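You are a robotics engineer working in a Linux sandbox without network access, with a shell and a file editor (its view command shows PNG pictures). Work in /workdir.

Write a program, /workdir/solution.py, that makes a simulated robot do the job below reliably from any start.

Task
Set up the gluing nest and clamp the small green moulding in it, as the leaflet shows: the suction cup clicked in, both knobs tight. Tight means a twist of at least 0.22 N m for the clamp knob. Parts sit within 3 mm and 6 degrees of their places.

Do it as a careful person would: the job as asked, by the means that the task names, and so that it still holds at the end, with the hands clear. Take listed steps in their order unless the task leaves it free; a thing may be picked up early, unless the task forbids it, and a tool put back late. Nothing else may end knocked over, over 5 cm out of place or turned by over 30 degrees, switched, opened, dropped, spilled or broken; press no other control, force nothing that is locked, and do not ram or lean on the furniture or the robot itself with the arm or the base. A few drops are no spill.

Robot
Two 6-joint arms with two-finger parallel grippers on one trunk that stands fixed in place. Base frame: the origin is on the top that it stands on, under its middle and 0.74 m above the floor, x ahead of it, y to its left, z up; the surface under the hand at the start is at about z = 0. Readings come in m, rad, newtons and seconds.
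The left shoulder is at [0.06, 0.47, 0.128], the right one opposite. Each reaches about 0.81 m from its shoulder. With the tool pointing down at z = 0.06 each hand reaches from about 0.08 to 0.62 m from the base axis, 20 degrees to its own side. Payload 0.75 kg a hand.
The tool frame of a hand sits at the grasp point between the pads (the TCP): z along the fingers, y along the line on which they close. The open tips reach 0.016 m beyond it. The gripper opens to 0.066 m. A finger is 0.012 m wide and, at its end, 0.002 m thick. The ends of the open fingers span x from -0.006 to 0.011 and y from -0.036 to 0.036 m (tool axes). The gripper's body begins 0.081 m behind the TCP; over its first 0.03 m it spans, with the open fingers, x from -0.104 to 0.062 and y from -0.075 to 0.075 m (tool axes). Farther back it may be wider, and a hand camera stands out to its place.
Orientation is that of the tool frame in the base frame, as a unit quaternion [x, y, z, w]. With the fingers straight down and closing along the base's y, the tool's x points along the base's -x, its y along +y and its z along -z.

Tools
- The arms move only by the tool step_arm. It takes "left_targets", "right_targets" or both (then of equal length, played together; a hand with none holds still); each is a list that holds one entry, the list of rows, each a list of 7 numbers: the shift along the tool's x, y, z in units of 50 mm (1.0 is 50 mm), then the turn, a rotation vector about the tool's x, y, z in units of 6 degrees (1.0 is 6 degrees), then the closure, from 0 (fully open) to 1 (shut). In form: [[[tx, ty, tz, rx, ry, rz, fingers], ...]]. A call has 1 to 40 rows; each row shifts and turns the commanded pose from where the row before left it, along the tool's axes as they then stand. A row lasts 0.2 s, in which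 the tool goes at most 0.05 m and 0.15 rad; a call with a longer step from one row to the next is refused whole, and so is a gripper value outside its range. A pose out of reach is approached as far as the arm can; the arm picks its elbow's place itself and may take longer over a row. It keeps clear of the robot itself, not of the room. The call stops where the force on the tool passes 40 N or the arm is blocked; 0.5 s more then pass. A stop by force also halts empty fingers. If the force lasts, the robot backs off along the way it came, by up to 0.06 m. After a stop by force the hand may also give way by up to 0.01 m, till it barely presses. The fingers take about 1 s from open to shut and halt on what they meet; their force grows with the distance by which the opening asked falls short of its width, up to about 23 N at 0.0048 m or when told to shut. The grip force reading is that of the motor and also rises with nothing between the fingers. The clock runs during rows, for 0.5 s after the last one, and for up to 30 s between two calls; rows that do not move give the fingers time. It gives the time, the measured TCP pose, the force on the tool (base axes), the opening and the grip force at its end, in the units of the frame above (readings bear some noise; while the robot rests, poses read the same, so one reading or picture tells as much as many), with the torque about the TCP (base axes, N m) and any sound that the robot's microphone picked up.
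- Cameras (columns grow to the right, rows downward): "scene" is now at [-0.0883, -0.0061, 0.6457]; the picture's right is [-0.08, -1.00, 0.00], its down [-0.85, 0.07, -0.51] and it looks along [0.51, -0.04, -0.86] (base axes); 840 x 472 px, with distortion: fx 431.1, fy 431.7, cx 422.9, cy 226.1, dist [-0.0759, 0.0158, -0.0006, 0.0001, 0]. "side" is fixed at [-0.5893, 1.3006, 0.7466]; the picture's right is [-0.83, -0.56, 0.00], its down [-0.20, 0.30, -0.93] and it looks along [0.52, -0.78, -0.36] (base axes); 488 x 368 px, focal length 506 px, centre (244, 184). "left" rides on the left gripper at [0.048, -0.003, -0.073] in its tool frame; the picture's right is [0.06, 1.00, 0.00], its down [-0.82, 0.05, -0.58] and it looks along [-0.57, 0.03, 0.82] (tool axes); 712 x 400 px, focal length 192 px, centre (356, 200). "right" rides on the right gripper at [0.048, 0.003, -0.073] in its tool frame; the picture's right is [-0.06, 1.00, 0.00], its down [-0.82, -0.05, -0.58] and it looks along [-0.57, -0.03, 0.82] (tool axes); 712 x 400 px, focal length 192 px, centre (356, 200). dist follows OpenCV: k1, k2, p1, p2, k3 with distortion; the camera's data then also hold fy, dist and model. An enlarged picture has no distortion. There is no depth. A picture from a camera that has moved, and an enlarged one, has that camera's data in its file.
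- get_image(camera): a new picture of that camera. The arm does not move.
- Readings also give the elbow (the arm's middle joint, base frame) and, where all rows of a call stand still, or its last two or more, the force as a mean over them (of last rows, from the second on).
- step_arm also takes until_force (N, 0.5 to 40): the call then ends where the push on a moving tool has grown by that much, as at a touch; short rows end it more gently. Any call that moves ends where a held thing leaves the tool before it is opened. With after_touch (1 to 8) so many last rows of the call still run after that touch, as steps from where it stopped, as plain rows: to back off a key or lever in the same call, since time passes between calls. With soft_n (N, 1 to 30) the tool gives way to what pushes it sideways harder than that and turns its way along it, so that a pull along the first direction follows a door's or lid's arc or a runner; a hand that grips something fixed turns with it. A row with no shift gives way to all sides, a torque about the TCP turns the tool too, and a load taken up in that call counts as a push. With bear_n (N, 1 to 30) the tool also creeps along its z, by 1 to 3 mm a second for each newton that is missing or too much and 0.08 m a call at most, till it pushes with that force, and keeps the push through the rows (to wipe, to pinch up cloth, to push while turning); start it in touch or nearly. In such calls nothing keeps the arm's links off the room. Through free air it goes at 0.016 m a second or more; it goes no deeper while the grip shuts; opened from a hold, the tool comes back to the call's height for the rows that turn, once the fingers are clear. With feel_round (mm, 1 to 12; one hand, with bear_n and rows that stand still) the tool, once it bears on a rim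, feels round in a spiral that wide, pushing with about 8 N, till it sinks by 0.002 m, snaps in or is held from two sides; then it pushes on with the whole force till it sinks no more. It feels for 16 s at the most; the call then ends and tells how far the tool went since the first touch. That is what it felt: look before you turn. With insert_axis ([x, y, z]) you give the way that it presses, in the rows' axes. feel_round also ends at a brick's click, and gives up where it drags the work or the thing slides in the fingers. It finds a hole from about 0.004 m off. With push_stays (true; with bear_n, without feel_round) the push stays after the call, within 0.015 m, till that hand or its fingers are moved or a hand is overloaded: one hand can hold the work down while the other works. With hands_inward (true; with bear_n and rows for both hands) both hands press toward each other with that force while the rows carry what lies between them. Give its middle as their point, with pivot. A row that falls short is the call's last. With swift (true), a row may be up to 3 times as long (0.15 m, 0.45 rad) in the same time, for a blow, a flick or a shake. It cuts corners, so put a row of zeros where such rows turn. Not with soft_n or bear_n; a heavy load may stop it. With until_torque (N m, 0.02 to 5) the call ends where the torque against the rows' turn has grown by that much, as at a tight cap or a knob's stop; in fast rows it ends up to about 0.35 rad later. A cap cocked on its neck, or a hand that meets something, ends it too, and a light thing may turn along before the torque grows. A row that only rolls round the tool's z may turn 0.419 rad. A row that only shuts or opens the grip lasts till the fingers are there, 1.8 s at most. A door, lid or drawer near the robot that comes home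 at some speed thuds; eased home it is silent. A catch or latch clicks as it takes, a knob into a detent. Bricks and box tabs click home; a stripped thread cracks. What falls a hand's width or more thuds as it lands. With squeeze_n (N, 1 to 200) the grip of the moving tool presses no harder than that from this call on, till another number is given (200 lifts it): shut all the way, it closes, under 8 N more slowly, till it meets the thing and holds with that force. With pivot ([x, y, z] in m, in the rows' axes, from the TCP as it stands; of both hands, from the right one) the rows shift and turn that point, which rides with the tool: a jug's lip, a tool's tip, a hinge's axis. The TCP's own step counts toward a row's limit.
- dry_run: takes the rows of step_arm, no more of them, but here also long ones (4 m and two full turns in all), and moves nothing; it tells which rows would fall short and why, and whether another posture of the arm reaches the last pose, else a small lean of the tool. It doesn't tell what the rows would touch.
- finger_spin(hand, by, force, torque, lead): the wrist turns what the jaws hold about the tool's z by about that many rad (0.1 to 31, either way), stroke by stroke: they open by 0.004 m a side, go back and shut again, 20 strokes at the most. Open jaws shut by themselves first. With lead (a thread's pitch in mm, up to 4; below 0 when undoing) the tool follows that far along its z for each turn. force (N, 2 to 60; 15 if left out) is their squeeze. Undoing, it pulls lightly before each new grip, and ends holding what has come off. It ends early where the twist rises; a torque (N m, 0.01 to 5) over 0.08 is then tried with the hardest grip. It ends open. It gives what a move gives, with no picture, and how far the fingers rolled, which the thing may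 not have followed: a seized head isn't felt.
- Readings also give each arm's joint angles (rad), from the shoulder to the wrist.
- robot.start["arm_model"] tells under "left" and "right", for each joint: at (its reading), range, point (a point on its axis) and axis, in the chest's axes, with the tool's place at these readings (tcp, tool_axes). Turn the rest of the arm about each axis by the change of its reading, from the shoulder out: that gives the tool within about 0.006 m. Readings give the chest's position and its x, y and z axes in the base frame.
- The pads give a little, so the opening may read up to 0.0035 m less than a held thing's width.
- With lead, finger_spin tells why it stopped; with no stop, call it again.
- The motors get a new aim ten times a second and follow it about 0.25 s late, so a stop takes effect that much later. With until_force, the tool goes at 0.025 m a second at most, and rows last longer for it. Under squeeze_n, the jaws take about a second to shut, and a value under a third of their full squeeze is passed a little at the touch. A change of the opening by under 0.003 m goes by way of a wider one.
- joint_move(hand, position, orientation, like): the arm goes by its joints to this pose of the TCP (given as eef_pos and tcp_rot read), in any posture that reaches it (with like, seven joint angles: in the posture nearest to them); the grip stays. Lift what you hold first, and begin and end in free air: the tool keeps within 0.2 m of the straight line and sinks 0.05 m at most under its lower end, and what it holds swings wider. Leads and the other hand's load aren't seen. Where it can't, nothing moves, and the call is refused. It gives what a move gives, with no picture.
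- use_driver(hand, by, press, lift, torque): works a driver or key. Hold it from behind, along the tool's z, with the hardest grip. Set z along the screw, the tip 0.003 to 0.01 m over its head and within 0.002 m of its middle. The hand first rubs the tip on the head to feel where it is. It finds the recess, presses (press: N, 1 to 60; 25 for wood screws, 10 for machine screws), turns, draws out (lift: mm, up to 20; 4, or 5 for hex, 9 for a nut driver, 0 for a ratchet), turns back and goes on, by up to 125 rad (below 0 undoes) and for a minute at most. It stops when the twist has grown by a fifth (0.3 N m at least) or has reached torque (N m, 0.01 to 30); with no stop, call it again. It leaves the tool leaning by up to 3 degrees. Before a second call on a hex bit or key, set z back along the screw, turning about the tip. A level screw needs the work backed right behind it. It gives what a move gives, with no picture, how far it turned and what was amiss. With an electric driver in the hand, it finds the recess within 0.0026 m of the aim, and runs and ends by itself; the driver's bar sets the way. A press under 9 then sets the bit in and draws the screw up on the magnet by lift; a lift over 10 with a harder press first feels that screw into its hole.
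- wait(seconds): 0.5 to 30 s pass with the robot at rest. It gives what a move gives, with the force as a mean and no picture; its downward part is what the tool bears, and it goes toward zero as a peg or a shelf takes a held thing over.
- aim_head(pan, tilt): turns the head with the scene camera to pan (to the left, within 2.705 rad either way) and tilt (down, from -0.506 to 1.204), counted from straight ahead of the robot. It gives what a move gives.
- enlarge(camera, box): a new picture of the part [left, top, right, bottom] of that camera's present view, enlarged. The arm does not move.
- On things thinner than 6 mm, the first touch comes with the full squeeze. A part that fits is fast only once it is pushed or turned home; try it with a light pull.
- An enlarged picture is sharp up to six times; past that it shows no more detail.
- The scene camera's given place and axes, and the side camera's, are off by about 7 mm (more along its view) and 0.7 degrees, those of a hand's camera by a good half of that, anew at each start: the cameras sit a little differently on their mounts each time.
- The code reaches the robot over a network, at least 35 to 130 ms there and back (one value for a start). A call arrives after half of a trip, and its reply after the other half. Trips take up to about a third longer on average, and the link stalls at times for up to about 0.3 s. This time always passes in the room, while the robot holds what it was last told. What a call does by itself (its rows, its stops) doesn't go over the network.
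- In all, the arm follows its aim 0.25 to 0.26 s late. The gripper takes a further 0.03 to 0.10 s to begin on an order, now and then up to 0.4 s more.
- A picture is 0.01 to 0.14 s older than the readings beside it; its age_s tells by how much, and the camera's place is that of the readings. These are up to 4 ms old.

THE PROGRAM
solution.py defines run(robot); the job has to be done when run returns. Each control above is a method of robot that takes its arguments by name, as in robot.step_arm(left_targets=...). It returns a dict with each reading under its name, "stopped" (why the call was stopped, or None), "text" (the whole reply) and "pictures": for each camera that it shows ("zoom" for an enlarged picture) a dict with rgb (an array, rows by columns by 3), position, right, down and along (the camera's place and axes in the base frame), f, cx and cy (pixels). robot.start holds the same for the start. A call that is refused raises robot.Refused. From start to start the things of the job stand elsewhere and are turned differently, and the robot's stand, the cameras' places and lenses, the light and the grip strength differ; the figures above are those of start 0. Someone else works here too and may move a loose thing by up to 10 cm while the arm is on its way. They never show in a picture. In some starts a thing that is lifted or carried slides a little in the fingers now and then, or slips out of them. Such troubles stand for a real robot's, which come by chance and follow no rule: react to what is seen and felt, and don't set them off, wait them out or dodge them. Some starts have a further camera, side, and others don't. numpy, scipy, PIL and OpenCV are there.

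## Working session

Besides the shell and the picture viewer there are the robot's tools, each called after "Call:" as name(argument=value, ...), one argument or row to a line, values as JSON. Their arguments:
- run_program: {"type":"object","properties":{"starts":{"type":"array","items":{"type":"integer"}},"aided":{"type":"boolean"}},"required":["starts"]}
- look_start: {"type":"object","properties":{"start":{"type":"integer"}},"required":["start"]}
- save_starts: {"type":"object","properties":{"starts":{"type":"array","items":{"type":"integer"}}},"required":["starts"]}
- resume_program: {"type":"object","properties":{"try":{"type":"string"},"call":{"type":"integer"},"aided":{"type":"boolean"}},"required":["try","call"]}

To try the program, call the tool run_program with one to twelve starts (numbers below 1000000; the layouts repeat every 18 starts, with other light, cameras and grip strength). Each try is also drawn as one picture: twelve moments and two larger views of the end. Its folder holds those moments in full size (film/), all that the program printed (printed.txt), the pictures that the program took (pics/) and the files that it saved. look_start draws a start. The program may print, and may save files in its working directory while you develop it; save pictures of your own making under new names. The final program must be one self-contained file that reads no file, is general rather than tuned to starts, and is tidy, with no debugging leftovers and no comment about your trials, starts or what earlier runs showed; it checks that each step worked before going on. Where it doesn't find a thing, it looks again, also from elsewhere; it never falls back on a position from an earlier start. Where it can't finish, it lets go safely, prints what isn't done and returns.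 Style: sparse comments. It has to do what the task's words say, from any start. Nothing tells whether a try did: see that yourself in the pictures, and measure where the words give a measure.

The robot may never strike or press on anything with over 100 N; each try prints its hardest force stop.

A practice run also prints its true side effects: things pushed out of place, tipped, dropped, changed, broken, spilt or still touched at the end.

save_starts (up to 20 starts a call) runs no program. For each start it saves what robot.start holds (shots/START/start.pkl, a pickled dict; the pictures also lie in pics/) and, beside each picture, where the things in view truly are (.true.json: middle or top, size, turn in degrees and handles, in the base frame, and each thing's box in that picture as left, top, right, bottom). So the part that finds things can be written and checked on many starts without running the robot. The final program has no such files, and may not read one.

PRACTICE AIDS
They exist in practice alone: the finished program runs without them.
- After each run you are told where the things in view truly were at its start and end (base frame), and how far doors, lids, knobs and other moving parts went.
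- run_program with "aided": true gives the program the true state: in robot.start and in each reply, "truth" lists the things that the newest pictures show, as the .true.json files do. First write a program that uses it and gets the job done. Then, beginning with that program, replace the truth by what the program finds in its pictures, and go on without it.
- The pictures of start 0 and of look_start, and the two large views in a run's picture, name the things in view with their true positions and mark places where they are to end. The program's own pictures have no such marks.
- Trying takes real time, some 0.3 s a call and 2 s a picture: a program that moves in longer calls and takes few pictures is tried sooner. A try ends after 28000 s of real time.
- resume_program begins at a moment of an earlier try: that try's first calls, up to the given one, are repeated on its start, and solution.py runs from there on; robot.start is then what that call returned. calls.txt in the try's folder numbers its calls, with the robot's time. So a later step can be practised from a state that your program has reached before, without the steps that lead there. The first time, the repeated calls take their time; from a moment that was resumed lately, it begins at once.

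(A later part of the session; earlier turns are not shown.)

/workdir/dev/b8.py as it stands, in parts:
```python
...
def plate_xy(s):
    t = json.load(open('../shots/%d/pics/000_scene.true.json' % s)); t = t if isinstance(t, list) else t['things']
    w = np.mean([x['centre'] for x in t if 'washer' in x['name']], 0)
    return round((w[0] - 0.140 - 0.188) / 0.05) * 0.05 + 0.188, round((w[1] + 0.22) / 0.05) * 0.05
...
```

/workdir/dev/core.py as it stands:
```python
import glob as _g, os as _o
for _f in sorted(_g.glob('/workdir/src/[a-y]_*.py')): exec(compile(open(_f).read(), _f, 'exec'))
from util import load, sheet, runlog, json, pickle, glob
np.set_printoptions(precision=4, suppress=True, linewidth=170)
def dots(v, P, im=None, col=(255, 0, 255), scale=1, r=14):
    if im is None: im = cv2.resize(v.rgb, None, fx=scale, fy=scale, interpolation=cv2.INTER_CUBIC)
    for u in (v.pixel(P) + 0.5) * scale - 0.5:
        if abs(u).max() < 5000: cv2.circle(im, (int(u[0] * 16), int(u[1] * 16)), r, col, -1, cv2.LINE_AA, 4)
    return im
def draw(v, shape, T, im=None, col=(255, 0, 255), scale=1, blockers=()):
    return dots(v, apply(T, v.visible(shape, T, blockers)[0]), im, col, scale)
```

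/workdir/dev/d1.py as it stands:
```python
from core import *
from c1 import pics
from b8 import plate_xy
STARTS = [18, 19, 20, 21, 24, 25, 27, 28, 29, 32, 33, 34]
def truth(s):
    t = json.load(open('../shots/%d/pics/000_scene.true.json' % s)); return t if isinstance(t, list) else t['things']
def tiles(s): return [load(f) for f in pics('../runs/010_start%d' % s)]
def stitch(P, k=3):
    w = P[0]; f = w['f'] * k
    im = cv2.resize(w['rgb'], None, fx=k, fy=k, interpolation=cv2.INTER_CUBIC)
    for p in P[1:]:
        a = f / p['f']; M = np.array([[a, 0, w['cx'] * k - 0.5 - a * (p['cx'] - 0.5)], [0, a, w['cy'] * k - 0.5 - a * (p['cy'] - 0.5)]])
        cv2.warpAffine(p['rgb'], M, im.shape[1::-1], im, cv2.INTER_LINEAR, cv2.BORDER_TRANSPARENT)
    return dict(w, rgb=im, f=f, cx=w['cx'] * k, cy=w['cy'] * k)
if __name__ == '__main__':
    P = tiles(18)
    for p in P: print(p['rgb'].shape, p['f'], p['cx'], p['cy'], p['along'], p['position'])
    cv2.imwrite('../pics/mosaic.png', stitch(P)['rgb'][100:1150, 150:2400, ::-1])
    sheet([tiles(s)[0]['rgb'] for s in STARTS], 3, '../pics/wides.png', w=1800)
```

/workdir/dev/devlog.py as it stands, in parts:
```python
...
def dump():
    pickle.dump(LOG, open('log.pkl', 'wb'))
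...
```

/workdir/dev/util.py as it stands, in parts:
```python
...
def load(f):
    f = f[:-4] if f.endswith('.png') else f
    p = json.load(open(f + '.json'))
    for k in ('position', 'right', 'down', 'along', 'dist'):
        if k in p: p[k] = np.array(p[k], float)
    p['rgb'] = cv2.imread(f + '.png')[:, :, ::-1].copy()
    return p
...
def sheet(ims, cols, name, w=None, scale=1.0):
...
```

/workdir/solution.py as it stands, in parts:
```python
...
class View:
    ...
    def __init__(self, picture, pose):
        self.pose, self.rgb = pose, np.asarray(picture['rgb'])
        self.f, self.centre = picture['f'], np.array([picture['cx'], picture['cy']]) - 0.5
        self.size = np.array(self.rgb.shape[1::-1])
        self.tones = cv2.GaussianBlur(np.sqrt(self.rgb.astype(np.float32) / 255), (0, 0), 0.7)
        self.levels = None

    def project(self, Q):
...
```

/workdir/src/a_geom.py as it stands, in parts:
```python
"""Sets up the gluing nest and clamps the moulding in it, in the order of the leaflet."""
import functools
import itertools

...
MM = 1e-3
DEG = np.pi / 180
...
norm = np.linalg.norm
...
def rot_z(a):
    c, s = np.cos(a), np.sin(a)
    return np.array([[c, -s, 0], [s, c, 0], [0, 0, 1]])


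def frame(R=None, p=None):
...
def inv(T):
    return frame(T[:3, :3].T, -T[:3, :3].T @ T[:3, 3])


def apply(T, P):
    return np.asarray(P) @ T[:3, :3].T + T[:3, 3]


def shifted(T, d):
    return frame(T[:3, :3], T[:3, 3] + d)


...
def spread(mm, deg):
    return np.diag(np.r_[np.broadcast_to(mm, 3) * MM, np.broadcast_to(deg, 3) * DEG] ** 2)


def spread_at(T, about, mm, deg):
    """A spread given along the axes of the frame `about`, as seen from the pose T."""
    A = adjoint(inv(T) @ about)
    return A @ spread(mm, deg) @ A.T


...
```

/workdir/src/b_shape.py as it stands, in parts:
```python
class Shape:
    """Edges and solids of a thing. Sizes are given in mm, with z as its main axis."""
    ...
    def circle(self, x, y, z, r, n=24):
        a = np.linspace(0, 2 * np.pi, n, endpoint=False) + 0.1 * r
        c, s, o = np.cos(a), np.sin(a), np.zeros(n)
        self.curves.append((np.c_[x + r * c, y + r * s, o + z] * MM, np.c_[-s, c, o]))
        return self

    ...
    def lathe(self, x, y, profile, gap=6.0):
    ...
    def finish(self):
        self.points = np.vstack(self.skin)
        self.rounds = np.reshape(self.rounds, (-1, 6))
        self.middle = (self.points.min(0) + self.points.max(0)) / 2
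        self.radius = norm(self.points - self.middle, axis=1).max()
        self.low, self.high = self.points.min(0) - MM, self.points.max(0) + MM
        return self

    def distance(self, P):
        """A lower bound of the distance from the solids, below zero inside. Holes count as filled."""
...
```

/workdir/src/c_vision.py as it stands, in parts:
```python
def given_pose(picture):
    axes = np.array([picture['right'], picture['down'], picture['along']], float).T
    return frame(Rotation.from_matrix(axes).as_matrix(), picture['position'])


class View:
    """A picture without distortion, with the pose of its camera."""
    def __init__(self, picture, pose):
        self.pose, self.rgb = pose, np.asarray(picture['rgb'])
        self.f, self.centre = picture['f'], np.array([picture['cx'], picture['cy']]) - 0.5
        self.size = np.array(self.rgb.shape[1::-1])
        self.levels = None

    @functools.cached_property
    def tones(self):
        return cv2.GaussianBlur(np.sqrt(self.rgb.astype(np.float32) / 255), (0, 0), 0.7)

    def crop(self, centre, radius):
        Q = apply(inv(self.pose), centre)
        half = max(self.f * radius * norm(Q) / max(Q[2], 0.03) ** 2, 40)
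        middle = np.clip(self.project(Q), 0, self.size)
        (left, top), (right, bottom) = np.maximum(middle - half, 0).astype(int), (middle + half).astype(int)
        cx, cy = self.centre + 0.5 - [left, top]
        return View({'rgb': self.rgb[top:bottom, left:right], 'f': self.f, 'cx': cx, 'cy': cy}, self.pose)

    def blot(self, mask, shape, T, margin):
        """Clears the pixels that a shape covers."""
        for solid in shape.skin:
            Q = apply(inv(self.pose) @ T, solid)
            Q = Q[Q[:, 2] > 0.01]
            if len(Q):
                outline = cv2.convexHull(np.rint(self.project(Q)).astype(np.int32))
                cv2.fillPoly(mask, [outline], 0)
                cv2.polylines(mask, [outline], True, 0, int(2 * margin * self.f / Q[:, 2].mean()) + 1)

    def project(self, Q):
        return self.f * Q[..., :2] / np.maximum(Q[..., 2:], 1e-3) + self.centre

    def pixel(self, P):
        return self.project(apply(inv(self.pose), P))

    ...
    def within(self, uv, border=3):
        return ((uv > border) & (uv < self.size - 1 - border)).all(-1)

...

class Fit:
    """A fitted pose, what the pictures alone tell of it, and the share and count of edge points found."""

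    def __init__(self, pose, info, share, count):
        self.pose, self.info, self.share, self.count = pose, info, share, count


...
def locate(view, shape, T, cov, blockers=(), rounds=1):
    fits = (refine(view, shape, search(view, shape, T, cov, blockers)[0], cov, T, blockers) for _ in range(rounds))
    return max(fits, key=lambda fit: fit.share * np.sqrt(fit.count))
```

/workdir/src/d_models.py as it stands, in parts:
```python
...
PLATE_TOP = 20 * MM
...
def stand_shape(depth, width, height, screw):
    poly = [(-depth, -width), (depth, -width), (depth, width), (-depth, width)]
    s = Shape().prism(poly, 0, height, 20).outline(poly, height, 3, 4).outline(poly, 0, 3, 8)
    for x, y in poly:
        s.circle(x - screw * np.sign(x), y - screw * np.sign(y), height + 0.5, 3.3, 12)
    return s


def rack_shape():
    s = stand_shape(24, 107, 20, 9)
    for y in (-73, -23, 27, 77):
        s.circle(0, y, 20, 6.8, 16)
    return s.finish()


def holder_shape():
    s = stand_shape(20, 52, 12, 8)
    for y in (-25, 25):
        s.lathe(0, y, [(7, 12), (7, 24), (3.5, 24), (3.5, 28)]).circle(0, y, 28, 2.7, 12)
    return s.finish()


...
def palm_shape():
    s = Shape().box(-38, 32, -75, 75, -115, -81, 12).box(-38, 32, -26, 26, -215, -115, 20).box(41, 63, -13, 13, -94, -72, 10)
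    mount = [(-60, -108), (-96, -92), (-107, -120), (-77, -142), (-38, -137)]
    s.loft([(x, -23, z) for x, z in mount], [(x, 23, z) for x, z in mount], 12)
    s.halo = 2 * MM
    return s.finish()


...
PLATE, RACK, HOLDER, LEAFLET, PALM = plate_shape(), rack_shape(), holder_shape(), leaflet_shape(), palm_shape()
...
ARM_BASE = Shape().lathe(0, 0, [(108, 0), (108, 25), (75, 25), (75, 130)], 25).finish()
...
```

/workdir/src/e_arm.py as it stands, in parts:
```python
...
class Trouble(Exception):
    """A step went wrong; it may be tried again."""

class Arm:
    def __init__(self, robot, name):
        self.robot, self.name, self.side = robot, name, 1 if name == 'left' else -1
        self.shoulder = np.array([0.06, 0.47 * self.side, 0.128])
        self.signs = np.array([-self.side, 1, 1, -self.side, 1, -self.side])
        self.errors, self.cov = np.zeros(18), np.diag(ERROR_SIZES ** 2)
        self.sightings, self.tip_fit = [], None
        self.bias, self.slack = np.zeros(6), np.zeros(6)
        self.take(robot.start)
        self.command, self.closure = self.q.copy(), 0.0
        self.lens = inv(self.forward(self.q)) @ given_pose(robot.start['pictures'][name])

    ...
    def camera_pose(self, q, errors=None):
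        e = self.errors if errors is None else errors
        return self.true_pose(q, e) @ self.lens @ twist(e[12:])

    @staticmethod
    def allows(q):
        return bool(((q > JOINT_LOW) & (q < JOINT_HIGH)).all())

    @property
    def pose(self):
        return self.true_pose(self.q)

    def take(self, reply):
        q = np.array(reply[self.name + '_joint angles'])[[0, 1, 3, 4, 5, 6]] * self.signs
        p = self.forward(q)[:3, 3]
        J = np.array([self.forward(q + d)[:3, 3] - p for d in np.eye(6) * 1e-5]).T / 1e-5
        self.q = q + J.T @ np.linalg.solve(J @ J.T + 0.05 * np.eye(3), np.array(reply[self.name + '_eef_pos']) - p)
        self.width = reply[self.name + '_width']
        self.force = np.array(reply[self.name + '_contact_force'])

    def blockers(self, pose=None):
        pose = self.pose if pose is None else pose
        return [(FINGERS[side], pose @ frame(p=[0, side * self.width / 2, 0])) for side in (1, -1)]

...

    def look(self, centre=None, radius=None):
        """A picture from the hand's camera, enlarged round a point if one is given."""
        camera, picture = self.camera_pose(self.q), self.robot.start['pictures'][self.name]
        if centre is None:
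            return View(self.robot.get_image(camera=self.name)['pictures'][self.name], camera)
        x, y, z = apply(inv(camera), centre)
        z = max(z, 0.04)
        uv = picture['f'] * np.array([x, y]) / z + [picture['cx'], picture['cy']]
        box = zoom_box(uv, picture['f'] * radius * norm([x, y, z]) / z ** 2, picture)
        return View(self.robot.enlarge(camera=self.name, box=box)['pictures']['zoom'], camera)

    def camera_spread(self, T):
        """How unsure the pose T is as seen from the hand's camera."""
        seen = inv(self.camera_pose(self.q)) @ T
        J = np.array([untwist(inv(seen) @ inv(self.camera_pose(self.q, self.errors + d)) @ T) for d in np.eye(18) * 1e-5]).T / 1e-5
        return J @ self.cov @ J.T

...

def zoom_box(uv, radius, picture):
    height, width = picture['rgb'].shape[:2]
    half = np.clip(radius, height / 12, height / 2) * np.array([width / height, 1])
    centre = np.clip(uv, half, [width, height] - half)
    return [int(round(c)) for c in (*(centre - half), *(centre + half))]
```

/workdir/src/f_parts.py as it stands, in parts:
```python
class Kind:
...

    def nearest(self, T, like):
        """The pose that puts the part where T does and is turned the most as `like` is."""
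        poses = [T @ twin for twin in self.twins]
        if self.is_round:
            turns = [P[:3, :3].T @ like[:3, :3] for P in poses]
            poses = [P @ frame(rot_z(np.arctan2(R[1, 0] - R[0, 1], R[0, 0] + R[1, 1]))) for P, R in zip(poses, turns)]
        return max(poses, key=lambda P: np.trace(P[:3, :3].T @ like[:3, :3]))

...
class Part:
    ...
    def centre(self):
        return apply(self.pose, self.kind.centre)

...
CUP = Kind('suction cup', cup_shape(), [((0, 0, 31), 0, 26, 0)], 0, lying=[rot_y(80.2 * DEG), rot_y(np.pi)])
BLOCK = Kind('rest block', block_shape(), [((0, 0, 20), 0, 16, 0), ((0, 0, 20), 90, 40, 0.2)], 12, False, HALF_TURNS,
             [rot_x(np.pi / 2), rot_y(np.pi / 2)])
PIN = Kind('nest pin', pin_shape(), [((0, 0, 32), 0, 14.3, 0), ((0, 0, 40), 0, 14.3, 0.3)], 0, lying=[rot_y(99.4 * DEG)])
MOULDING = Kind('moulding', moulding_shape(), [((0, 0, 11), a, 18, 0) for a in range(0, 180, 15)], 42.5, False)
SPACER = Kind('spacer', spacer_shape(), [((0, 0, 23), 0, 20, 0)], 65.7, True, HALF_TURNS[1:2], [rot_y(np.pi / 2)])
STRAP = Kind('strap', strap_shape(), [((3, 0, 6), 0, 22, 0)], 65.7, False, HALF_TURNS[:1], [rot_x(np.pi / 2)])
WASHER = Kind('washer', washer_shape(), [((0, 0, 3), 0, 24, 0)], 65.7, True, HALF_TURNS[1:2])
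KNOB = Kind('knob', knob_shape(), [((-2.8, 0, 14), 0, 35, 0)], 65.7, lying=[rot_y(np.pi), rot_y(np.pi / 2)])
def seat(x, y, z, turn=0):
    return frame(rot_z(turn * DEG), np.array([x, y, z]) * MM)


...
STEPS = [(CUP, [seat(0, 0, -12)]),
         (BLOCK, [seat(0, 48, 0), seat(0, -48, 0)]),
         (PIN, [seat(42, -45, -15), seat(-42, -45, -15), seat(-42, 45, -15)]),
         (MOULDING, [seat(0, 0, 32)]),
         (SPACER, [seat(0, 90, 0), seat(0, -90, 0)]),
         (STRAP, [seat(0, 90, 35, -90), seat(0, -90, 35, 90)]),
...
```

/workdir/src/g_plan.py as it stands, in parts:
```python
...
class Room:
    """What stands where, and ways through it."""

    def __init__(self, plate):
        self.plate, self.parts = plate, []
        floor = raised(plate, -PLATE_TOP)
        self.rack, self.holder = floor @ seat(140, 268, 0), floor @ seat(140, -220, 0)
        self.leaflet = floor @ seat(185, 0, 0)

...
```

```bash
cd /workdir && python3 - <<'E'
s=open('src/c_vision.py').read()
a=s.index("    def crop(self"); b=s.index("    def blot(self")
s=s[:a]+s[b:]
s=s.replace("""        self.levels = None

    @functools.cached_property
    def tones(self):
        return cv2.GaussianBlur(np.sqrt(self.rgb.astype(np.float32) / 255), (0, 0), 0.7)
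""","""        self.tones = cv2.GaussianBlur(np.sqrt(self.rgb.astype(np.float32) / 255), (0, 0), 0.7)
        self.levels = None
""")
s=s.replace('''class Fit:''','''class Camera:
    def __init__(self, robot, name):
        self.robot, self.name = robot, name

    def blockers(self):
        return []

    def look(self, centre=None, radius=None):
        """A picture of the whole view, or of what lies within `radius` of a point."""
        data, pose = self.robot.start['pictures'][self.name], self.viewpoint
        size = np.array(data['rgb'].shape[1::-1])
        middle = half = size / 2
        if centre is not None:
            Q = apply(inv(pose), centre)
            Q[2] = max(Q[2], 0.04)
            xy = Q[:2] / Q[2]
            k1, k2 = (0, 0) if data.get('dist') is None else data['dist'][:2]
            uv = data['f'] * xy * (1 + k1 * (xy @ xy) + k2 * (xy @ xy) ** 2) + [data['cx'], data['cy']]
            half = size * np.clip(data['f'] * radius * norm(Q) / Q[2] ** 2 / size[1], 1 / 12, 1 / 2)
            middle = np.clip(uv, half, size - half)
        box = [int(round(c)) for c in (*(middle - half), *(middle + half))]
        return View(self.robot.enlarge(camera=self.name, box=box)['pictures']['zoom'], pose)


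class Head(Camera):
    def __init__(self, robot):
        super().__init__(robot, 'scene')
        self.viewpoint = given_pose(robot.start['pictures']['scene'])

    def aim(self, pan, tilt):
        self.robot.aim_head(pan=pan, tilt=tilt)
        self.viewpoint = given_pose(self.robot.get_image(camera='scene')['pictures']['scene'])


class Fit:''')
open('src/c_vision.py','w').write(s)
s=open('src/a_geom.py').read().replace("import functools\n",""); open('src/a_geom.py','w').write(s)

s=open('src/e_arm.py').read()
s=s.replace("""class Arm:
    def __init__(self, robot, name):
        self.robot, self.name, self.side = robot, name, 1 if name == 'left' else -1
""","""class Arm(Camera):
    def __init__(self, robot, name):
        super().__init__(robot, name)
        self.side = 1 if name == 'left' else -1
""")
a=s.index("    def look(self"); b=s.index("    def camera_spread")
s=s[:a]+s[b:]
s=s.replace("""    def take(self, reply):""","""    @property
    def viewpoint(self):
        return self.camera_pose(self.q)

    def take(self, reply):""")
s=s[:s.index("\n\ndef zoom_box")]
open('src/e_arm.py','w').write(s)

s=open('src/d_models.py').read()
s=s.replace("""POST = """,'''WALL = Shape().box(0, 50, -900, 900, 0, 700, 2000).box(-62, 0, -900, 900, 245, 290, 2000).finish()
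POST = ''')
s=s.replace("""    s.halo = 2 * MM
    return s.finish()""","""    s.lathe(0, 0, [(48, -240), (48, -160)], 15)
    s.halo = 2 * MM
    return s.finish()""")
open('src/d_models.py','w').write(s)

s=open('src/f_parts.py').read()
s=s.replace("""    def nearest(self, T, like):""",'''    def turn_doubt(self, T):
        """How far apart, in degrees, the turns about the vertical lie that a search has to try; 0 if none matters."""
        if self.is_round and abs(T[2, 2]) > 0.95:
            return 0
        return 30

    def nearest(self, T, like):''') if False else s
open('src/f_parts.py','w').write(s)

s=open('src/g_plan.py').read()
a=s.index("    def __init__(self, plate):"); b=s.index("    def blockers(self")
s=s[:a]+'''    def __init__(self, plate, rack, holder, leaflet, table):
        self.plate, self.holder, self.table, self.parts = plate, holder, table, []
        far_edge = apply(inv(plate), table)[:, 0].max()
        self.stands = [(PLATE, plate), (RACK, rack), (HOLDER, holder)]
        self.tall = [(LEAFLET, leaflet), (WALL, plate @ frame(p=[far_edge, 0, -PLATE_TOP])), (POST, seat(-20, 0, 0)),
                     (ARM_BASE, seat(60, 470, 0)), (ARM_BASE, seat(60, -470, 0))]

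    def bodies(self, without=None):
        return self.stands + self.tall + self.blockers(without)

    def supports(self, p):
        """Heights of the surfaces on which a thing seen near p may rest."""
        heights = [0.0]
        for shape, T in self.stands + [part.body for part in self.parts if part.kind is MOULDING]:
            deck = apply(T, shape.skin[0])[:, 2].max()
            if shape.distance(apply(inv(T), [[p[0], p[1], deck - MM]]))[0] < 0.02:
                heights.append(deck)
        return heights[::-1]

'''+s[b:]
open('src/g_plan.py','w').write(s)
E
cat > src/h_find.py <<'E'


# Finding things: colours give the spots, the edges of a closer picture give the pose.

CELL = 2 * MM
CELLS = np.stack(np.meshgrid(np.arange(-0.1, 0.85, CELL), np.arange(-0.75, 0.75, CELL), 0.0, indexing='ij'), -1)[:, :, 0]
SURE, LIKELY = 0.72, 0.5


class Chart:
    """A view laid flat on the table, with its colours as they differ from the table's."""

    def __init__(self, view, table_cells):
        Q = apply(inv(view.pose), CELLS)
        self.view, self.uv = view, view.project(Q)
        self.seen = view.within(self.uv) & (Q[..., 2] > 0.02)
        t = np.log(view.sample(cv2.GaussianBlur(view.rgb.astype(np.float32), (0, 0), 0.6), self.uv) + 6)
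        sample = t[table_cells & self.seen]
        d = sample - np.median(sample, 0)
        unlike = np.abs(d - d[:, 1:2]).max(1)
        t -= np.median(sample[unlike <= np.median(unlike)], 0)
        self.red, self.light, self.blue = t[..., 0] - t[..., 1], t[..., 1], t[..., 2] - t[..., 1]

    def free_of(self, bodies, margin=2 * MM):
        mask = np.ones(self.view.size[::-1], np.uint8)
        for shape, T in bodies:
            self.view.blot(mask, shape, T, margin)
        return self.view.sample(mask, self.uv) > 0

    def box(self, mask, depth, width):
        """The middle of the patch of that size that stands out best."""
        size = np.array([width, depth]) / CELL
        inner, outer = (cv2.blur(np.float32(mask & self.seen), tuple(s.astype(int))) for s in (size, size + 24))
        part = size.prod() / (size + 24).prod()
        score = inner - (outer - inner * part) / (1 - part)
        return CELLS[np.unravel_index(score.argmax(), score.shape)].copy()

    def tinted(self, kind):
        red, light, blue = self.red, self.light, self.blue
        grey = (red > 0.08) & (red < 0.5) & (np.abs(blue) < 0.35)
        return {MOULDING: (light > 0.25) & (red < 0.06) & (blue < -0.04), KNOB: (red > 0.8) & (blue > -0.35),
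                STRAP: (red > 0.62) & (blue < -0.35), CUP: (red < -0.22) & (blue > 0.3),
                SPACER: (red > 0.05) & (red < 0.7) & (blue < -0.45), BLOCK: grey & (light > 0.25),
                PIN: grey, WASHER: grey & (light < -0.55)}[kind]

    def odd(self):
        """Cells that are lighter or darker than their surroundings."""
        level = np.uint8(np.clip(self.light * 60 + 150, 0, 255))
        return np.abs(level - np.int16(cv2.medianBlur(level, 31))) > 12


def cells_in(polygon):
    corners = np.int32((np.asarray(polygon)[:, :2] - CELLS[0, 0, :2]) / CELL)[:, ::-1]
    return cv2.fillConvexPoly(np.zeros(CELLS.shape[:2], np.uint8), corners.copy(), 1) > 0


def levelled(T, z):
    return frame(rot_z(np.arctan2(T[1, 0], T[0, 0])), [T[0, 3], T[1, 3], z])


def find_room(head):
    """Finds the plate, which fixes the head's true place, then the rest of the furniture."""
    ahead = cells_in([(0.05, -0.35), (0.5, -0.35), (0.5, 0.35), (0.05, 0.35)])
    view = head.look()
    chart = Chart(view, ahead)

    def fitted(name, shape, spot, height, origin, radius, cov, least):
        guess = frame(p=np.r_[view.ground(view.pixel(spot), height)[0, :2], origin])
        fit = locate(head.look(guess[:3, 3], radius), shape, guess, cov, rounds=3)
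        say('room', name, fit.share, fit.count, fit.pose[:3, 3] * 1e3, guess[:3, 3] * 1e3)  #dev
        if fit.share < least:
            raise Trouble('the %s was not found' % name)
        return fit.pose

    spot = chart.box((chart.red > 0.08) & (np.abs(chart.light + 0.1) < 0.5), 0.18, 0.28)
    seen = fitted('plate', PLATE, spot, 0.012, PLATE_TOP, 0.12, spread(10, [0.8, 0.8, 2]), 0.55)
    plate = levelled(seen, PLATE_TOP)
    view.pose = head.viewpoint = plate @ inv(seen) @ head.viewpoint
    chart = Chart(view, ahead)
    green = (np.abs(chart.red) < 0.08) & (np.abs(chart.blue) < 0.15) & (chart.light < 0.25) & chart.seen
    _, labels, stats, _ = cv2.connectedComponentsWithStats(cv2.morphologyEx(np.uint8(green), cv2.MORPH_OPEN, np.ones((9, 9))))
    points = apply(inv(plate), CELLS[labels == 1 + stats[1:, 4].argmax()])
    (x0, y0), (x1, y1) = np.percentile(points[:, :2], [0.1, 99.9], axis=0)
    table = apply(plate, [(x, y, -PLATE_TOP) for x, y in ((x0, y0), (x1, y0), (x1, y1), (x0, y1))])
    on_table, flat = cells_in(table), spread([10, 10, 1], [0.3, 0.3, 2])
    dark = (chart.red > 0.08) & (chart.light < -0.6) & on_table
    rack = fitted('rack', RACK, chart.box(dark, 0.06, 0.22), 0.01, 0, 0.08, flat, 0.4)
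    holder = fitted('washer holder', HOLDER, chart.box(dark, 0.05, 0.106), 0.008, 0, 0.06, flat, 0.35)
    paper = np.uint8((chart.red > 0.08) & (chart.light > 0.25) & on_table)
    _, labels, stats, _ = cv2.connectedComponentsWithStats(cv2.morphologyEx(paper, cv2.MORPH_CLOSE, np.ones((5, 5))))
    card = CELLS[labels == 1 + stats[1:, 4].argmax()]
    foot = np.percentile(card[:, 0], 3)
    middle = np.percentile(card[np.abs(card[:, 0] - foot - 0.02) < 0.02, 1], [3, 97]).mean()
    leaflet = fitted('leaflet', LEAFLET, np.array([foot, middle, 0]), 0, 0, 0.2, flat, 0.4)
    return Room(plate, rack, holder, leaflet, table)


def fit_part(view, kind, T, blockers, mm, leaning=False, turn=12):
    """Fits a part near T: on the same support, or else leaning on something."""
    if kind.is_round and abs(T[2, 2]) > 0.95 and kind is not KNOB:
        turn = 0.01
    tilt, rise = (14, 4) if leaning else (0.6, 0.6)
    cov = spread_at(T, frame(p=apply(T, kind.centre)), [mm, mm, rise], [tilt, tilt, turn])
    return locate(view, kind.shape, T, cov, blockers)


def guesses(kind, place):
    """Poses in which a part may rest; `place` tells where its middle is if it lies so high over its support."""
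    for rest in kind.rests:
        turns = [0] if kind.is_round and abs(rest[2, 2]) > 0.95 else np.arange(0, 360, 24) * DEG
        middle = apply(rest, kind.shape.middle)
        for spot in place(middle[2]):
            yield [frame(rot_z(a), spot) @ shifted(rest, -middle) for a in turns]


def identify(view, kind, groups, blockers, mm):
    """The best fit from groups of guesses, the likeliest group first."""
    def merit(fit):
        return fit.share * min(fit.count / 35, 1)

    fits = []
    for group in groups:
        fits += [fit_part(view, kind, T, blockers, mm) for T in group * (1 + (len(group) == 1))]
        fits.sort(key=merit, reverse=True)
        if merit(fits[0]) > SURE:
            return fits[0]
    leaning = [fit_part(view, kind, fit.pose, blockers, 3, True) for fit in fits[:2] * 2]
    best = max(leaning, key=merit)
    best = best if merit(best) > merit(fits[0]) + 0.08 else fits[0]
    best.share = merit(best)
    return best


def find_parts(room, eye):
    """Looks for the parts whose place is not known, and adds those that it finds to the room."""
    chart = Chart(eye.look(), cells_in(room.table))
    ground = cells_in(room.table) & chart.seen & chart.free_of(room.tall + eye.blockers(), 6 * MM)
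    bare = chart.free_of(room.stands, 3 * MM)
    for kind in (MOULDING, KNOB, STRAP, CUP, SPACER, BLOCK, PIN, WASHER):
        if not room.lacks(kind):
            continue
        if kind is WASHER:
            search_holder(room, eye)
        mask = chart.tinted(kind) * np.where(bare, 1, 0.5 * chart.odd() if kind in (PIN, WASHER) else 0.6) * ground
        doubtful = []
        for _ in range(room.lacks(kind) + 3):
            free = chart.free_of(room.blockers())
            density = cv2.GaussianBlur(np.float32(mask * free), (0, 0), 0.35 * kind.shape.radius / CELL)
            cell = np.unravel_index(density.argmax(), density.shape)
            if density[cell] < 0.08 or not room.lacks(kind):
                break
            spot = chart.view.ground(chart.uv[cell], 0.02)[0]

            def place(height):
                return [chart.view.ground(chart.uv[cell], z + height)[0] for z in room.supports(spot)]

            view = eye.look(spot, kind.shape.radius + 0.02)
            fit = identify(view, kind, guesses(kind, place), room.bodies() + eye.blockers(), 0.3 * kind.shape.radius / MM)
            say('seed', kind.name, spot * 1e3, float(density[cell]), fit.share, fit.count, fit.pose[2, 2:] * [1, 1e3])  #dev
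            if fit.share > SURE:
                room.add(kind, fit.pose)
            elif fit.share > LIKELY:
                doubtful.append(fit)
            mask[norm(CELLS - CELLS[cell], axis=2) < 0.7 * kind.shape.radius] = 0
        for fit in sorted(doubtful, key=lambda fit: -fit.share):
            room.add(kind, fit.pose)


def search_holder(room, eye):
    """Washers hardly differ in colour from their holder, so all of it is searched."""
    view = eye.look(apply(room.holder, [0, 0, 0.02]), 0.05)
    pegs = [seat(0, y, 24) for y in (-25, 25)]
    deck = [seat(x, y, 12) for y in (-44, -12, 12, 44) for x in (-9, 9)]
    for places, mm in ((pegs[:1], 1), (pegs[1:], 1), (deck, 8), (deck, 8)):
        poses = [room.holder @ T for T in places]
        poses = [T for T in poses if all(norm(p.centre[:2] - T[:2, 3]) > 0.016 for p in room.parts)]
        if poses and room.lacks(WASHER):
            fit = identify(view, WASHER, [poses], room.blockers() + eye.blockers(), mm)
            say('holder', mm, fit.share, fit.count, (inv(room.holder) @ fit.pose)[:3, 3] * 1e3, fit.pose[2, 2])  #dev
            if fit.share > LIKELY:
                room.add(WASHER, fit.pose)
E
python3 - <<'E'
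s=open('/workdir/src/g_plan.py').read()
s=s.replace('''    def supports(self, p):''','''    def lacks(self, kind):
        return len(dict(STEPS)[kind]) - sum(part.kind is kind for part in self.parts)

    def add(self, kind, T):
        """Notes a part that was seen, unless it is one too many or the place is taken."""
        inside = apply(T, kind.shape.points)
        taken = any((shape.distance(apply(inv(P), inside)) < -2 * MM).mean() > 0.1 for shape, P in self.blockers() + self.tall)
        if self.lacks(kind) and not taken:
            self.parts.append(Part(kind, T))

    def supports(self, p):''')
open('/workdir/src/g_plan.py','w').write(s)
E
cd dev && cat > f1.py <<'E'
from d1 import *
import sys, time
VERB = [True]
def say(*a):
    if VERB[0]: print(' '.join(np.array2string(np.asarray(x), precision=1, suppress_small=True) if isinstance(x, np.ndarray) else '%.2f' % x if isinstance(x, float) else str(x) for x in a))
import core; core.say = say; core.note = lambda *a, **k: None
class FakeHead:
    def __init__(s, start):
        P = tiles(start); s.wide = P[0]; s.mosaic = stitch(P); s.viewpoint = given_pose(P[0]); s.n = 0
    def blockers(s): return []
    def look(s, centre=None, radius=None):
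        s.n += 1
        if centre is None: return View(s.wide, s.viewpoint)
        m = s.mosaic; Q = apply(inv(s.viewpoint), centre); uv = m['f'] * Q[:2] / Q[2] + [m['cx'], m['cy']]
        half = max(m['f'] * radius * norm(Q) / Q[2] ** 2, 118) * np.array([1.77, 1]); a = np.maximum(uv - half, 0).astype(int); b = (uv + half).astype(int)
        return View(dict(rgb=m['rgb'][a[1]:b[1], a[0]:b[0]], f=m['f'], cx=m['cx'] - a[0], cy=m['cy'] - a[1]), s.viewpoint)
def compare(room, s):
    px, py = plate_xy(s); fix = frame(p=[px, py, PLATE_TOP]) @ inv(room.plate); out = []
    left = list(room.parts)
    for t in truth(s):
        kind = next((k for k, _ in STEPS if k.name in t['name']), None)
        if kind is None: continue
        c = [(norm(apply(fix @ p.pose, kind.shape.middle) - t['centre']), i) for i, p in enumerate(left) if p.kind is kind]
        if c and min(c)[0] < 0.02:
            p = left.pop(min(c)[1]); tilt = np.degrees(np.arccos(np.clip(p.pose[2, 2], -1, 1)))
            if kind.twins[1:]: tilt = min(tilt, 180 - tilt)
            if min(c)[0] > 0.005 or abs(tilt - t['tilt']) > 8: out.append('%s off %.0f mm tilt %.0f/%d' % (kind.name, min(c)[0] * 1e3, tilt, t['tilt']))
        else: out.append('MISSED %s %s' % (kind.name, t['centre']))
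    out += ['FALSE %s %s' % (p.kind.name, p.centre) for p in left]
    return out
if __name__ == '__main__':
    starts = [int(a) for a in sys.argv[1:]] or STARTS; VERB[0] = len(starts) < 3
    for s in starts:
        t0 = time.time(); head = FakeHead(s); room = find_room(head); find_parts(room, head)
        rel = lambda T: (inv(room.plate) @ T)[:2, 3] * 1e3
        print(s, 'secs %.0f pics %d' % (time.time() - t0, head.n), 'rack', rel(room.stands[1][1]).round(), 'holder', rel(room.holder).round(), 'leaf', rel(room.tall[0][1]).round(), 'wall', rel(room.tall[1][1]).round(), compare(room, s))
        pickle.dump(([T for _, T in room.stands], room.tall[0][1], room.table, [(p.kind.name, p.pose) for p in room.parts]), open('room%d.pkl' % s, 'wb'))
E
python3 f1.py 18
```

```text
room plate 0.90 789 [268.4  11.1  22. ] [273.1  11.8  20. ]
room rack 0.36 98 [409.3 279.9  -1.6] [408.  281.6   0. ]Traceback (most recent call last):
  File "/workdir/dev/f1.py", line 34, in <module>
    t0 = time.time(); head = FakeHead(s); room = find_room(head); find_parts(room, head)
                                                 ~~~~~~~~~^^^^^^
  File "/workdir/src/h_find.py", line 87, in find_room
    rack = fitted('rack', RACK, chart.box(dark, 0.06, 0.22), 0.01, 0, 0.08, flat, 0.4)
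  File "/workdir/src/h_find.py", line 72, in fitted
    raise Trouble('the %s was not found' % name)
core.Trouble: the rack was not found
```

```bash
cd /workdir/dev && cat > f2.py <<'E'
from f1 import *
ims = []
for s in (20, 24):
    head = FakeHead(s); px, py = plate_xy(s); P = frame(p=[px, py, PLATE_TOP])
    f = locate(head.look(P[:3, 3], 0.12), PLATE, P, spread(15, 1.5), rounds=3); head.viewpoint = P @ inv(f.pose) @ head.viewpoint
    for shape, T, r in ((RACK, seat(140, 268, -20), 0.075), (HOLDER, seat(140, -220, -20), 0.04), (LEAFLET, seat(190, -30 if s == 20 else 8, -20), 0.2)):
        v = head.look((P @ T)[:3, 3] + [0.06, 0, 0.1] if shape is LEAFLET else (P @ T)[:3, 3], r); f = locate(v, shape, P @ T, spread([10, 10, 1], [0.3, 0.3, 2]), rounds=3); print(s, f.share, (inv(P) @ f.pose)[:3, 3])
        k = 800 / v.size[0]; ims.append(draw(v, shape, f.pose, scale=k))
sheet(ims[0::3] + ims[1::3] + ims[2::3], 2, '../pics/a.png')
E
python3 f2.py
```

```text
20 0.4562043795620438 [ 0.1423  0.2686 -0.0205]
20 0.48148148148148145 [ 0.1388 -0.2194 -0.0198]
20 0.8 [ 0.1881 -0.029  -0.0187]
24 0.48175182481751827 [ 0.1384  0.2684 -0.0209]
24 0.5617283950617284 [ 0.1398 -0.2202 -0.0211]
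24 0.8083333333333333 [ 0.1951  0.0089 -0.019 ]
```

View /workdir/pics/a.png

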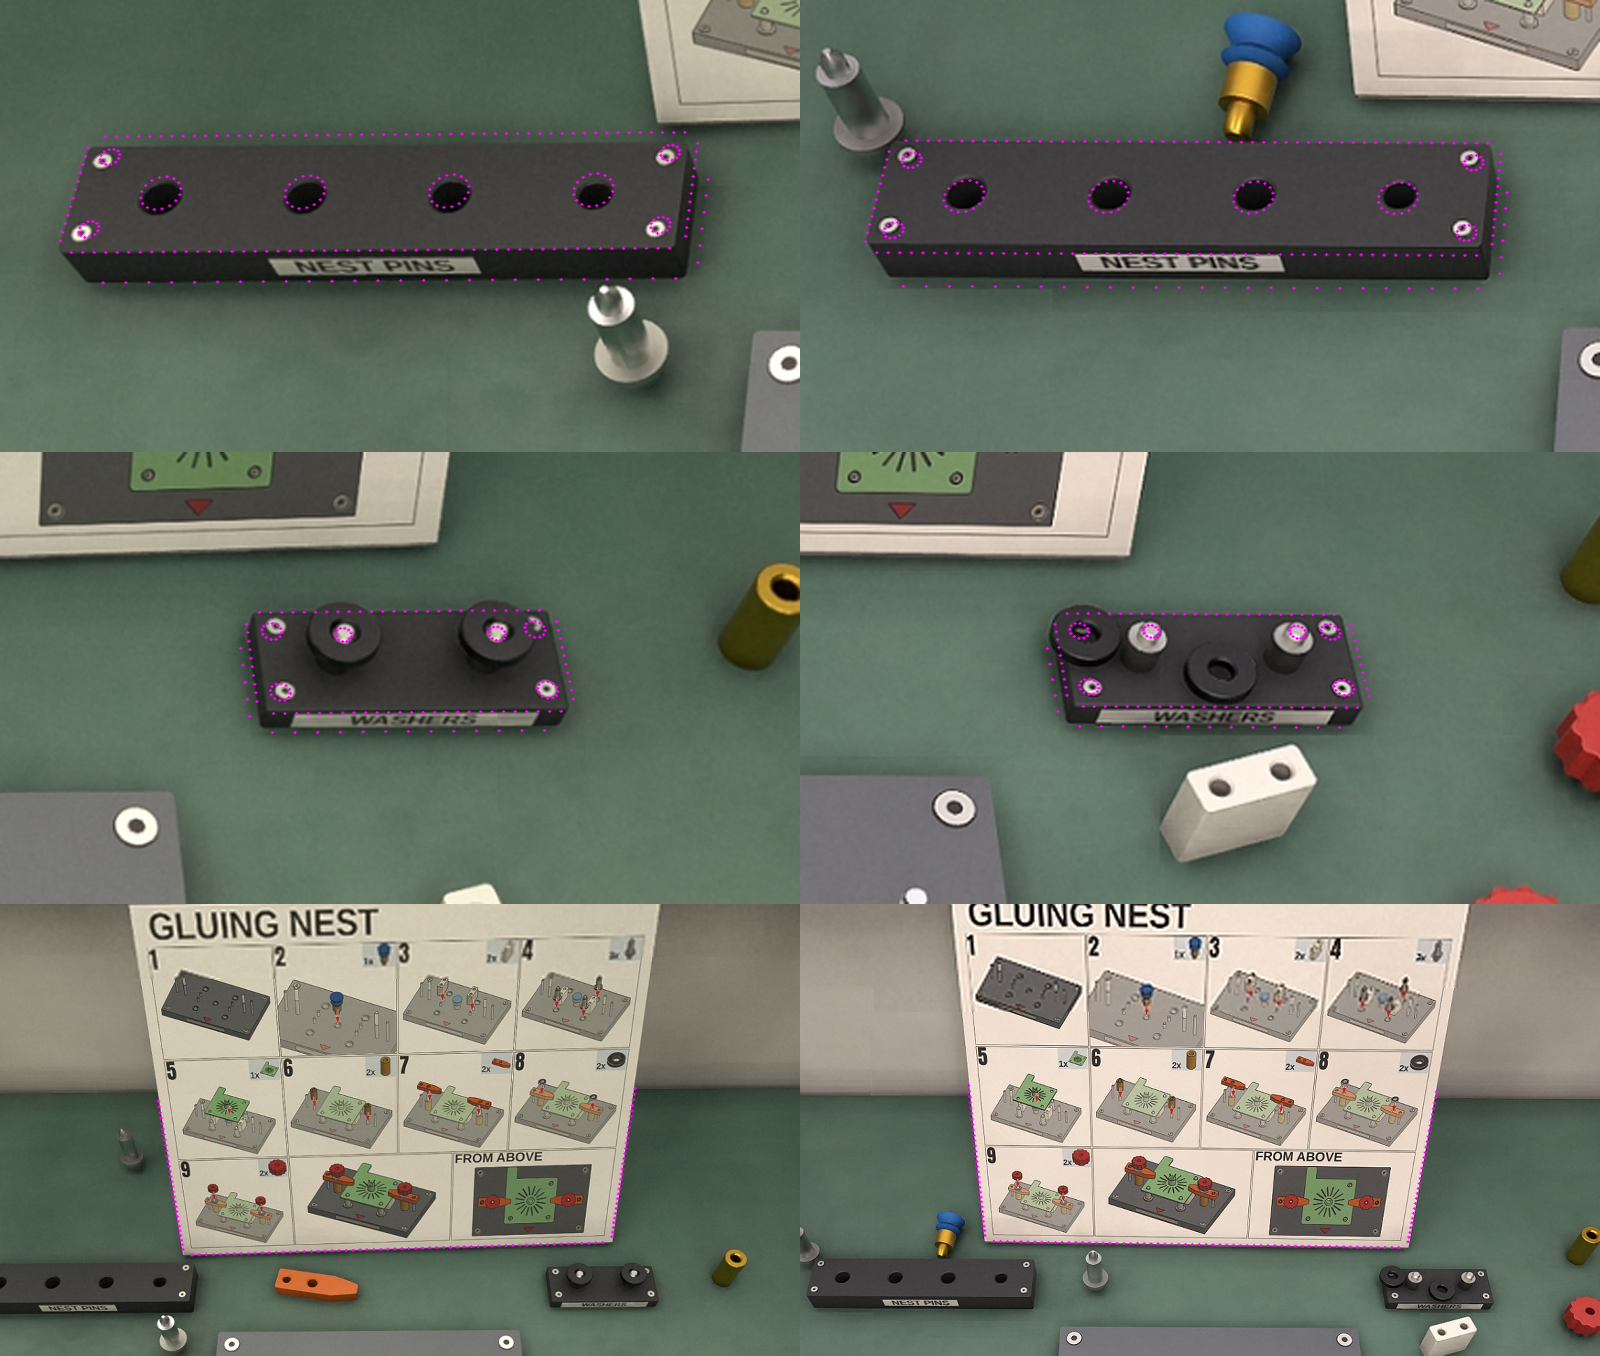

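```bash
cd /workdir/dev && cat > f3.py <<'E'
from f1 import *
V = []
for s in (20, 24, 28, 34):
    head = FakeHead(s); px, py = plate_xy(s); P = frame(p=[px, py, PLATE_TOP])
    f = locate(head.look(P[:3, 3], 0.12), PLATE, P, spread(15, 1.5), rounds=3); head.viewpoint = P @ inv(f.pose) @ head.viewpoint
    V.append([(head.look((P @ T)[:3, 3], r), P @ T) for T, r in ((seat(140, 270, -20), 0.075), (seat(140, -220, -20), 0.04))])
def rack(d, w, h, i, r):
    s = stand_shape(d, w, h, i)
    for y in (-75, -25, 25, 75): s.circle(0, y, h, r, 16)
    return s.finish()
def holder(d, w, h, i, r):
    s = stand_shape(d, w, h, i)
    for y in (-25, 25): s.lathe(0, y, [(7, 12), (7, 24), (3.5, 24), (3.5, 28)]).circle(0, y, 28, r, 12)
    return s.finish()
for k, (make, p) in enumerate(((rack, [22, 105, 20, 6, 6.5]), (holder, [20, 50, 12, 6, 2.7]))):
    def score(p):
        sh = make(*p); return np.mean([locate(v[k][0], sh, v[k][1], spread([3, 3, 1], [0.3, 0.3, 1])).share for v in V])
    best = score(p)
    for it in range(2):
        for j in range(5):
            for d in (1, -1, 0.5, -0.5):
                q = list(p); q[j] += d; sc = score(q)
                if sc > best + 0.004: best, p = sc, q
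    print(p, best)
E
python3 f3.py
```

```text
[22, 105, 19.5, 7, 6.5] 0.845724907063197
[19.5, 49.5, 11.5, 6.5, 2.7] 0.762987012987013
```

```bash
cd /workdir && python3 - <<'E'
s=open('src/d_models.py').read()
s=s.replace("stand_shape(24, 107, 20, 9)","stand_shape(22, 105, 19.7, 7)").replace("for y in (-73, -23, 27, 77):\n        s.circle(0, y, 20, 6.8, 16)","for y in (-75, -25, 25, 75):\n        s.circle(0, y, 19.7, 6.5, 16)").replace("stand_shape(20, 52, 12, 8)","stand_shape(19.7, 49.7, 11.7, 6.7)")
open('src/d_models.py','w').write(s)
s=open('src/h_find.py').read()
s=s.replace("0.08, flat, 0.4)","0.08, flat, 0.5)").replace("0.06, flat, 0.35)","0.06, flat, 0.45)")
open('src/h_find.py','w').write(s)
E
cd dev; python3 f1.py 18 28
```

```text
room plate 0.90 789 [268.4  11.1  22. ] [273.1  11.8  20. ]
room rack 0.90 242 [408.9 280.7   0.3] [408.  281.6   0. ]
room washer holder 0.27 42 [411.5 340.9   0.1] [411.6 329.9   0. ]Traceback (most recent call last):
  File "/workdir/dev/f1.py", line 34, in <module>
    t0 = time.time(); head = FakeHead(s); room = find_room(head); find_parts(room, head)
                                                 ~~~~~~~~~^^^^^^
  File "/workdir/src/h_find.py", line 88, in find_room
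    holder = fitted('washer holder', HOLDER, chart.box(dark, 0.05, 0.106), 0.008, 0, 0.06, flat, 0.45)
  File "/workdir/src/h_find.py", line 72, in fitted
    raise Trouble('the %s was not found' % name)
core.Trouble: the washer holder was not found
```

```bash
cd /workdir && python3 - <<'E'
s=open('src/h_find.py').read()
s=s.replace("    holder = fitted(","    dark &= chart.free_of([(RACK, rack)], 6 * MM)\n    holder = fitted(")
open('src/h_find.py','w').write(s)
E
cd dev; python3 f1.py 18 28
```

```text
room plate 0.90 789 [268.4  11.1  22. ] [273.1  11.8  20. ]
room rack 0.90 242 [408.9 280.7   0.3] [408.  281.6   0. ]
room washer holder 0.82 127 [ 408.1 -209.5   -0.2] [ 409.6 -207.3    0. ]
room leaflet 0.88 106 [458.4  24.3   1.9] [464.  24.   0.]
seed moulding [260.5 345.   20. ] 0.78 0.84 328 [1.  0.3]
seed knob [ 270.2 -532.6   20. ] 0.97 0.80 140 [1.  0.2]
seed knob [ 438.8 -300.2   20. ] 0.97 0.78 135 [1.  0.2]
seed strap [ 586.  -377.7   20. ] 0.74 0.89 131 [1. 0.]
seed strap [ 324.5 -232.3   20. ] 0.45 0.83 130 [1.  0.1]
seed suction cup [206.3 228.8  20. ] 0.74 0.97 66 [ 1.  -0.1]
seed spacer [ 173.3 -325.3   20. ] 0.73 0.80 92 [ 1.  -0.3]
seed rest block [ 425.2 -437.7   20. ] 0.85 0.83 139 [ 1. -0.]
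seed rest block [-99.8  17.6  20. ] 0.74 0.67 84 [0.  7.7]
seed rest block [196.6 133.8  20. ] 0.15 0.73 80 [0.2 4.9]
seed nest pin [ -99.8 -486.2   20. ] 1.00 0.19 35 [-0. 23.]
seed nest pin [-99.8 459.3  20. ] 1.00 0.23 33 [-0.3 18.4]
seed nest pin [-88.2 515.5  20. ] 1.00 0.22 33 [-0.3 21.6]
seed nest pin [ -96. -430.   20.] 1.00 0.31 45 [-0.2 14.7]
seed nest pin [ -68.8 -507.5   20. ] 0.94 0.26 37 [-0.2 14.8]
seed nest pin [-99.8  29.2  20. ] 0.93 0.17 29 [-0.2 14.8]
holder 1 0.73 97 [ -0.3 -24.9  23.9] 1.00
holder 1 0.75 99 [-0.3 25.2 23.9] 1.00
18 secs 19 pics 23 rack [140. 270.] holder [ 140. -220.] leaf [190.  14.] wall [403.   0.] ['MISSED nest pin [0.626, 0.258, 0.028]', 'MISSED nest pin [0.497, 0.311, 0.028]', 'MISSED nest pin [0.337, 0.169, 0.028]', 'MISSED rest block [0.406, -0.097, 0.016]', 'MISSED spacer [0.096, -0.073, 0.018]', 'FALSE rest block [0.2034 0.1326 0.0085]']
room plate 0.89 787 [241.6   1.6  13.4] [239.7   2.   20. ]
room rack 0.87 234 [381.6 271.4   0. ] [380.6 273.7   0. ]
room washer holder 0.70 108 [ 381.3 -218.3   -0.2] [ 382.1 -221.3    0. ]
room leaflet 0.84 101 [434.3 -36.9   1.2] [440. -40.   0.]
seed moulding [214.3 286.8  20. ] 0.75 0.84 328 [1.  0.5]
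seed knob [ 101.8 -318.    20. ] 0.96 0.78 131 [1.  0.4]
seed knob [ 103.8 -221.    20. ] 0.95 0.77 131 [1.  0.4]
seed strap [ 291.8 -277.2   20. ] 0.52 0.83 151 [1.  0.1]
seed spacer [ 388.7 -469.1   20. ] 0.78 0.82 94 [ 1.  -0.4]
seed spacer [ 224.  -209.4   20. ] 0.72 0.84 96 [ 1.  -0.3]
seed rest block [ 212.3 -354.8   20. ] 0.64 0.77 121 [1.  0.3]
seed rest block [ 365.5 -385.8   20. ] 0.62 0.78 132 [ 1.  -0.1]
seed nest pin [ -99.8 -496.3   20. ] 1.00 0.13 25 [-0.2 14.6]
seed nest pin [-99.8 449.7  20. ] 1.00 0.25 35 [ 1. -0.]
seed nest pin [-92.  505.9  20. ] 1.00 0.16 28 [-0.2 14.9]
seed nest pin [ -97.8 -440.1   20. ] 1.00 0.26 38 [-0.2 14.7]
seed nest pin [ -66.8 -515.7   20. ] 0.95 0.06 18 [-0.2 14.8]
seed nest pin [ -72.6 -469.1   20. ] 0.93 0.09 23 [-0.2 14.6]
holder 1 0.71 95 [ -0.3 -24.9  23.8] 1.00
holder 1 0.36 47 [-3.9 25.1 22.9] 1.00
holder 8 0.72 33 [  9.  -29.8  11.8] 1.00
28 secs 13 pics 21 rack [140. 270.] holder [ 140. -220.] leaf [193. -38.] wall [403.   0.] ['MISSED nest pin [0.355, 0.058, 0.028]', 'MISSED nest pin [0.45, 0.221, 0.028]', 'MISSED nest pin [0.464, 0.367, 0.028]', 'MISSED washer [0.384, -0.179, 0.02]', 'MISSED strap [0.36, -0.03, 0.006]', 'MISSED suction cup [0.335, -0.102, 0.022]', 'FALSE washer [ 0.3904 -0.2482  0.014 ]']
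```

```bash
cd /workdir/dev && python3 - <<'E'
from core import *
ims=[]
for s in (0, 9):
    p = load('../shots/%d/pics/000_side.png' % s); v = View(p, given_pose(p))
    im = dots(v, np.array([[-0.02, 0, z] for z in np.arange(0, 0.7, 0.03)]), None, (255, 0, 255), 1.6, 22)
    im = dots(v, np.array([[-0.0883, -0.0061, 0.6457]]), im, (255, 0, 0), 1.6, 50)
    ims.append(im)
sheet(ims, 2, '../pics/a.png')
print(load('../runs/010_start18/pics/' + sorted(__import__('os').listdir('../runs/010_start18/pics'))[-1])['position'])
E
```

```text
[-0.0894  0.      0.6442]
```

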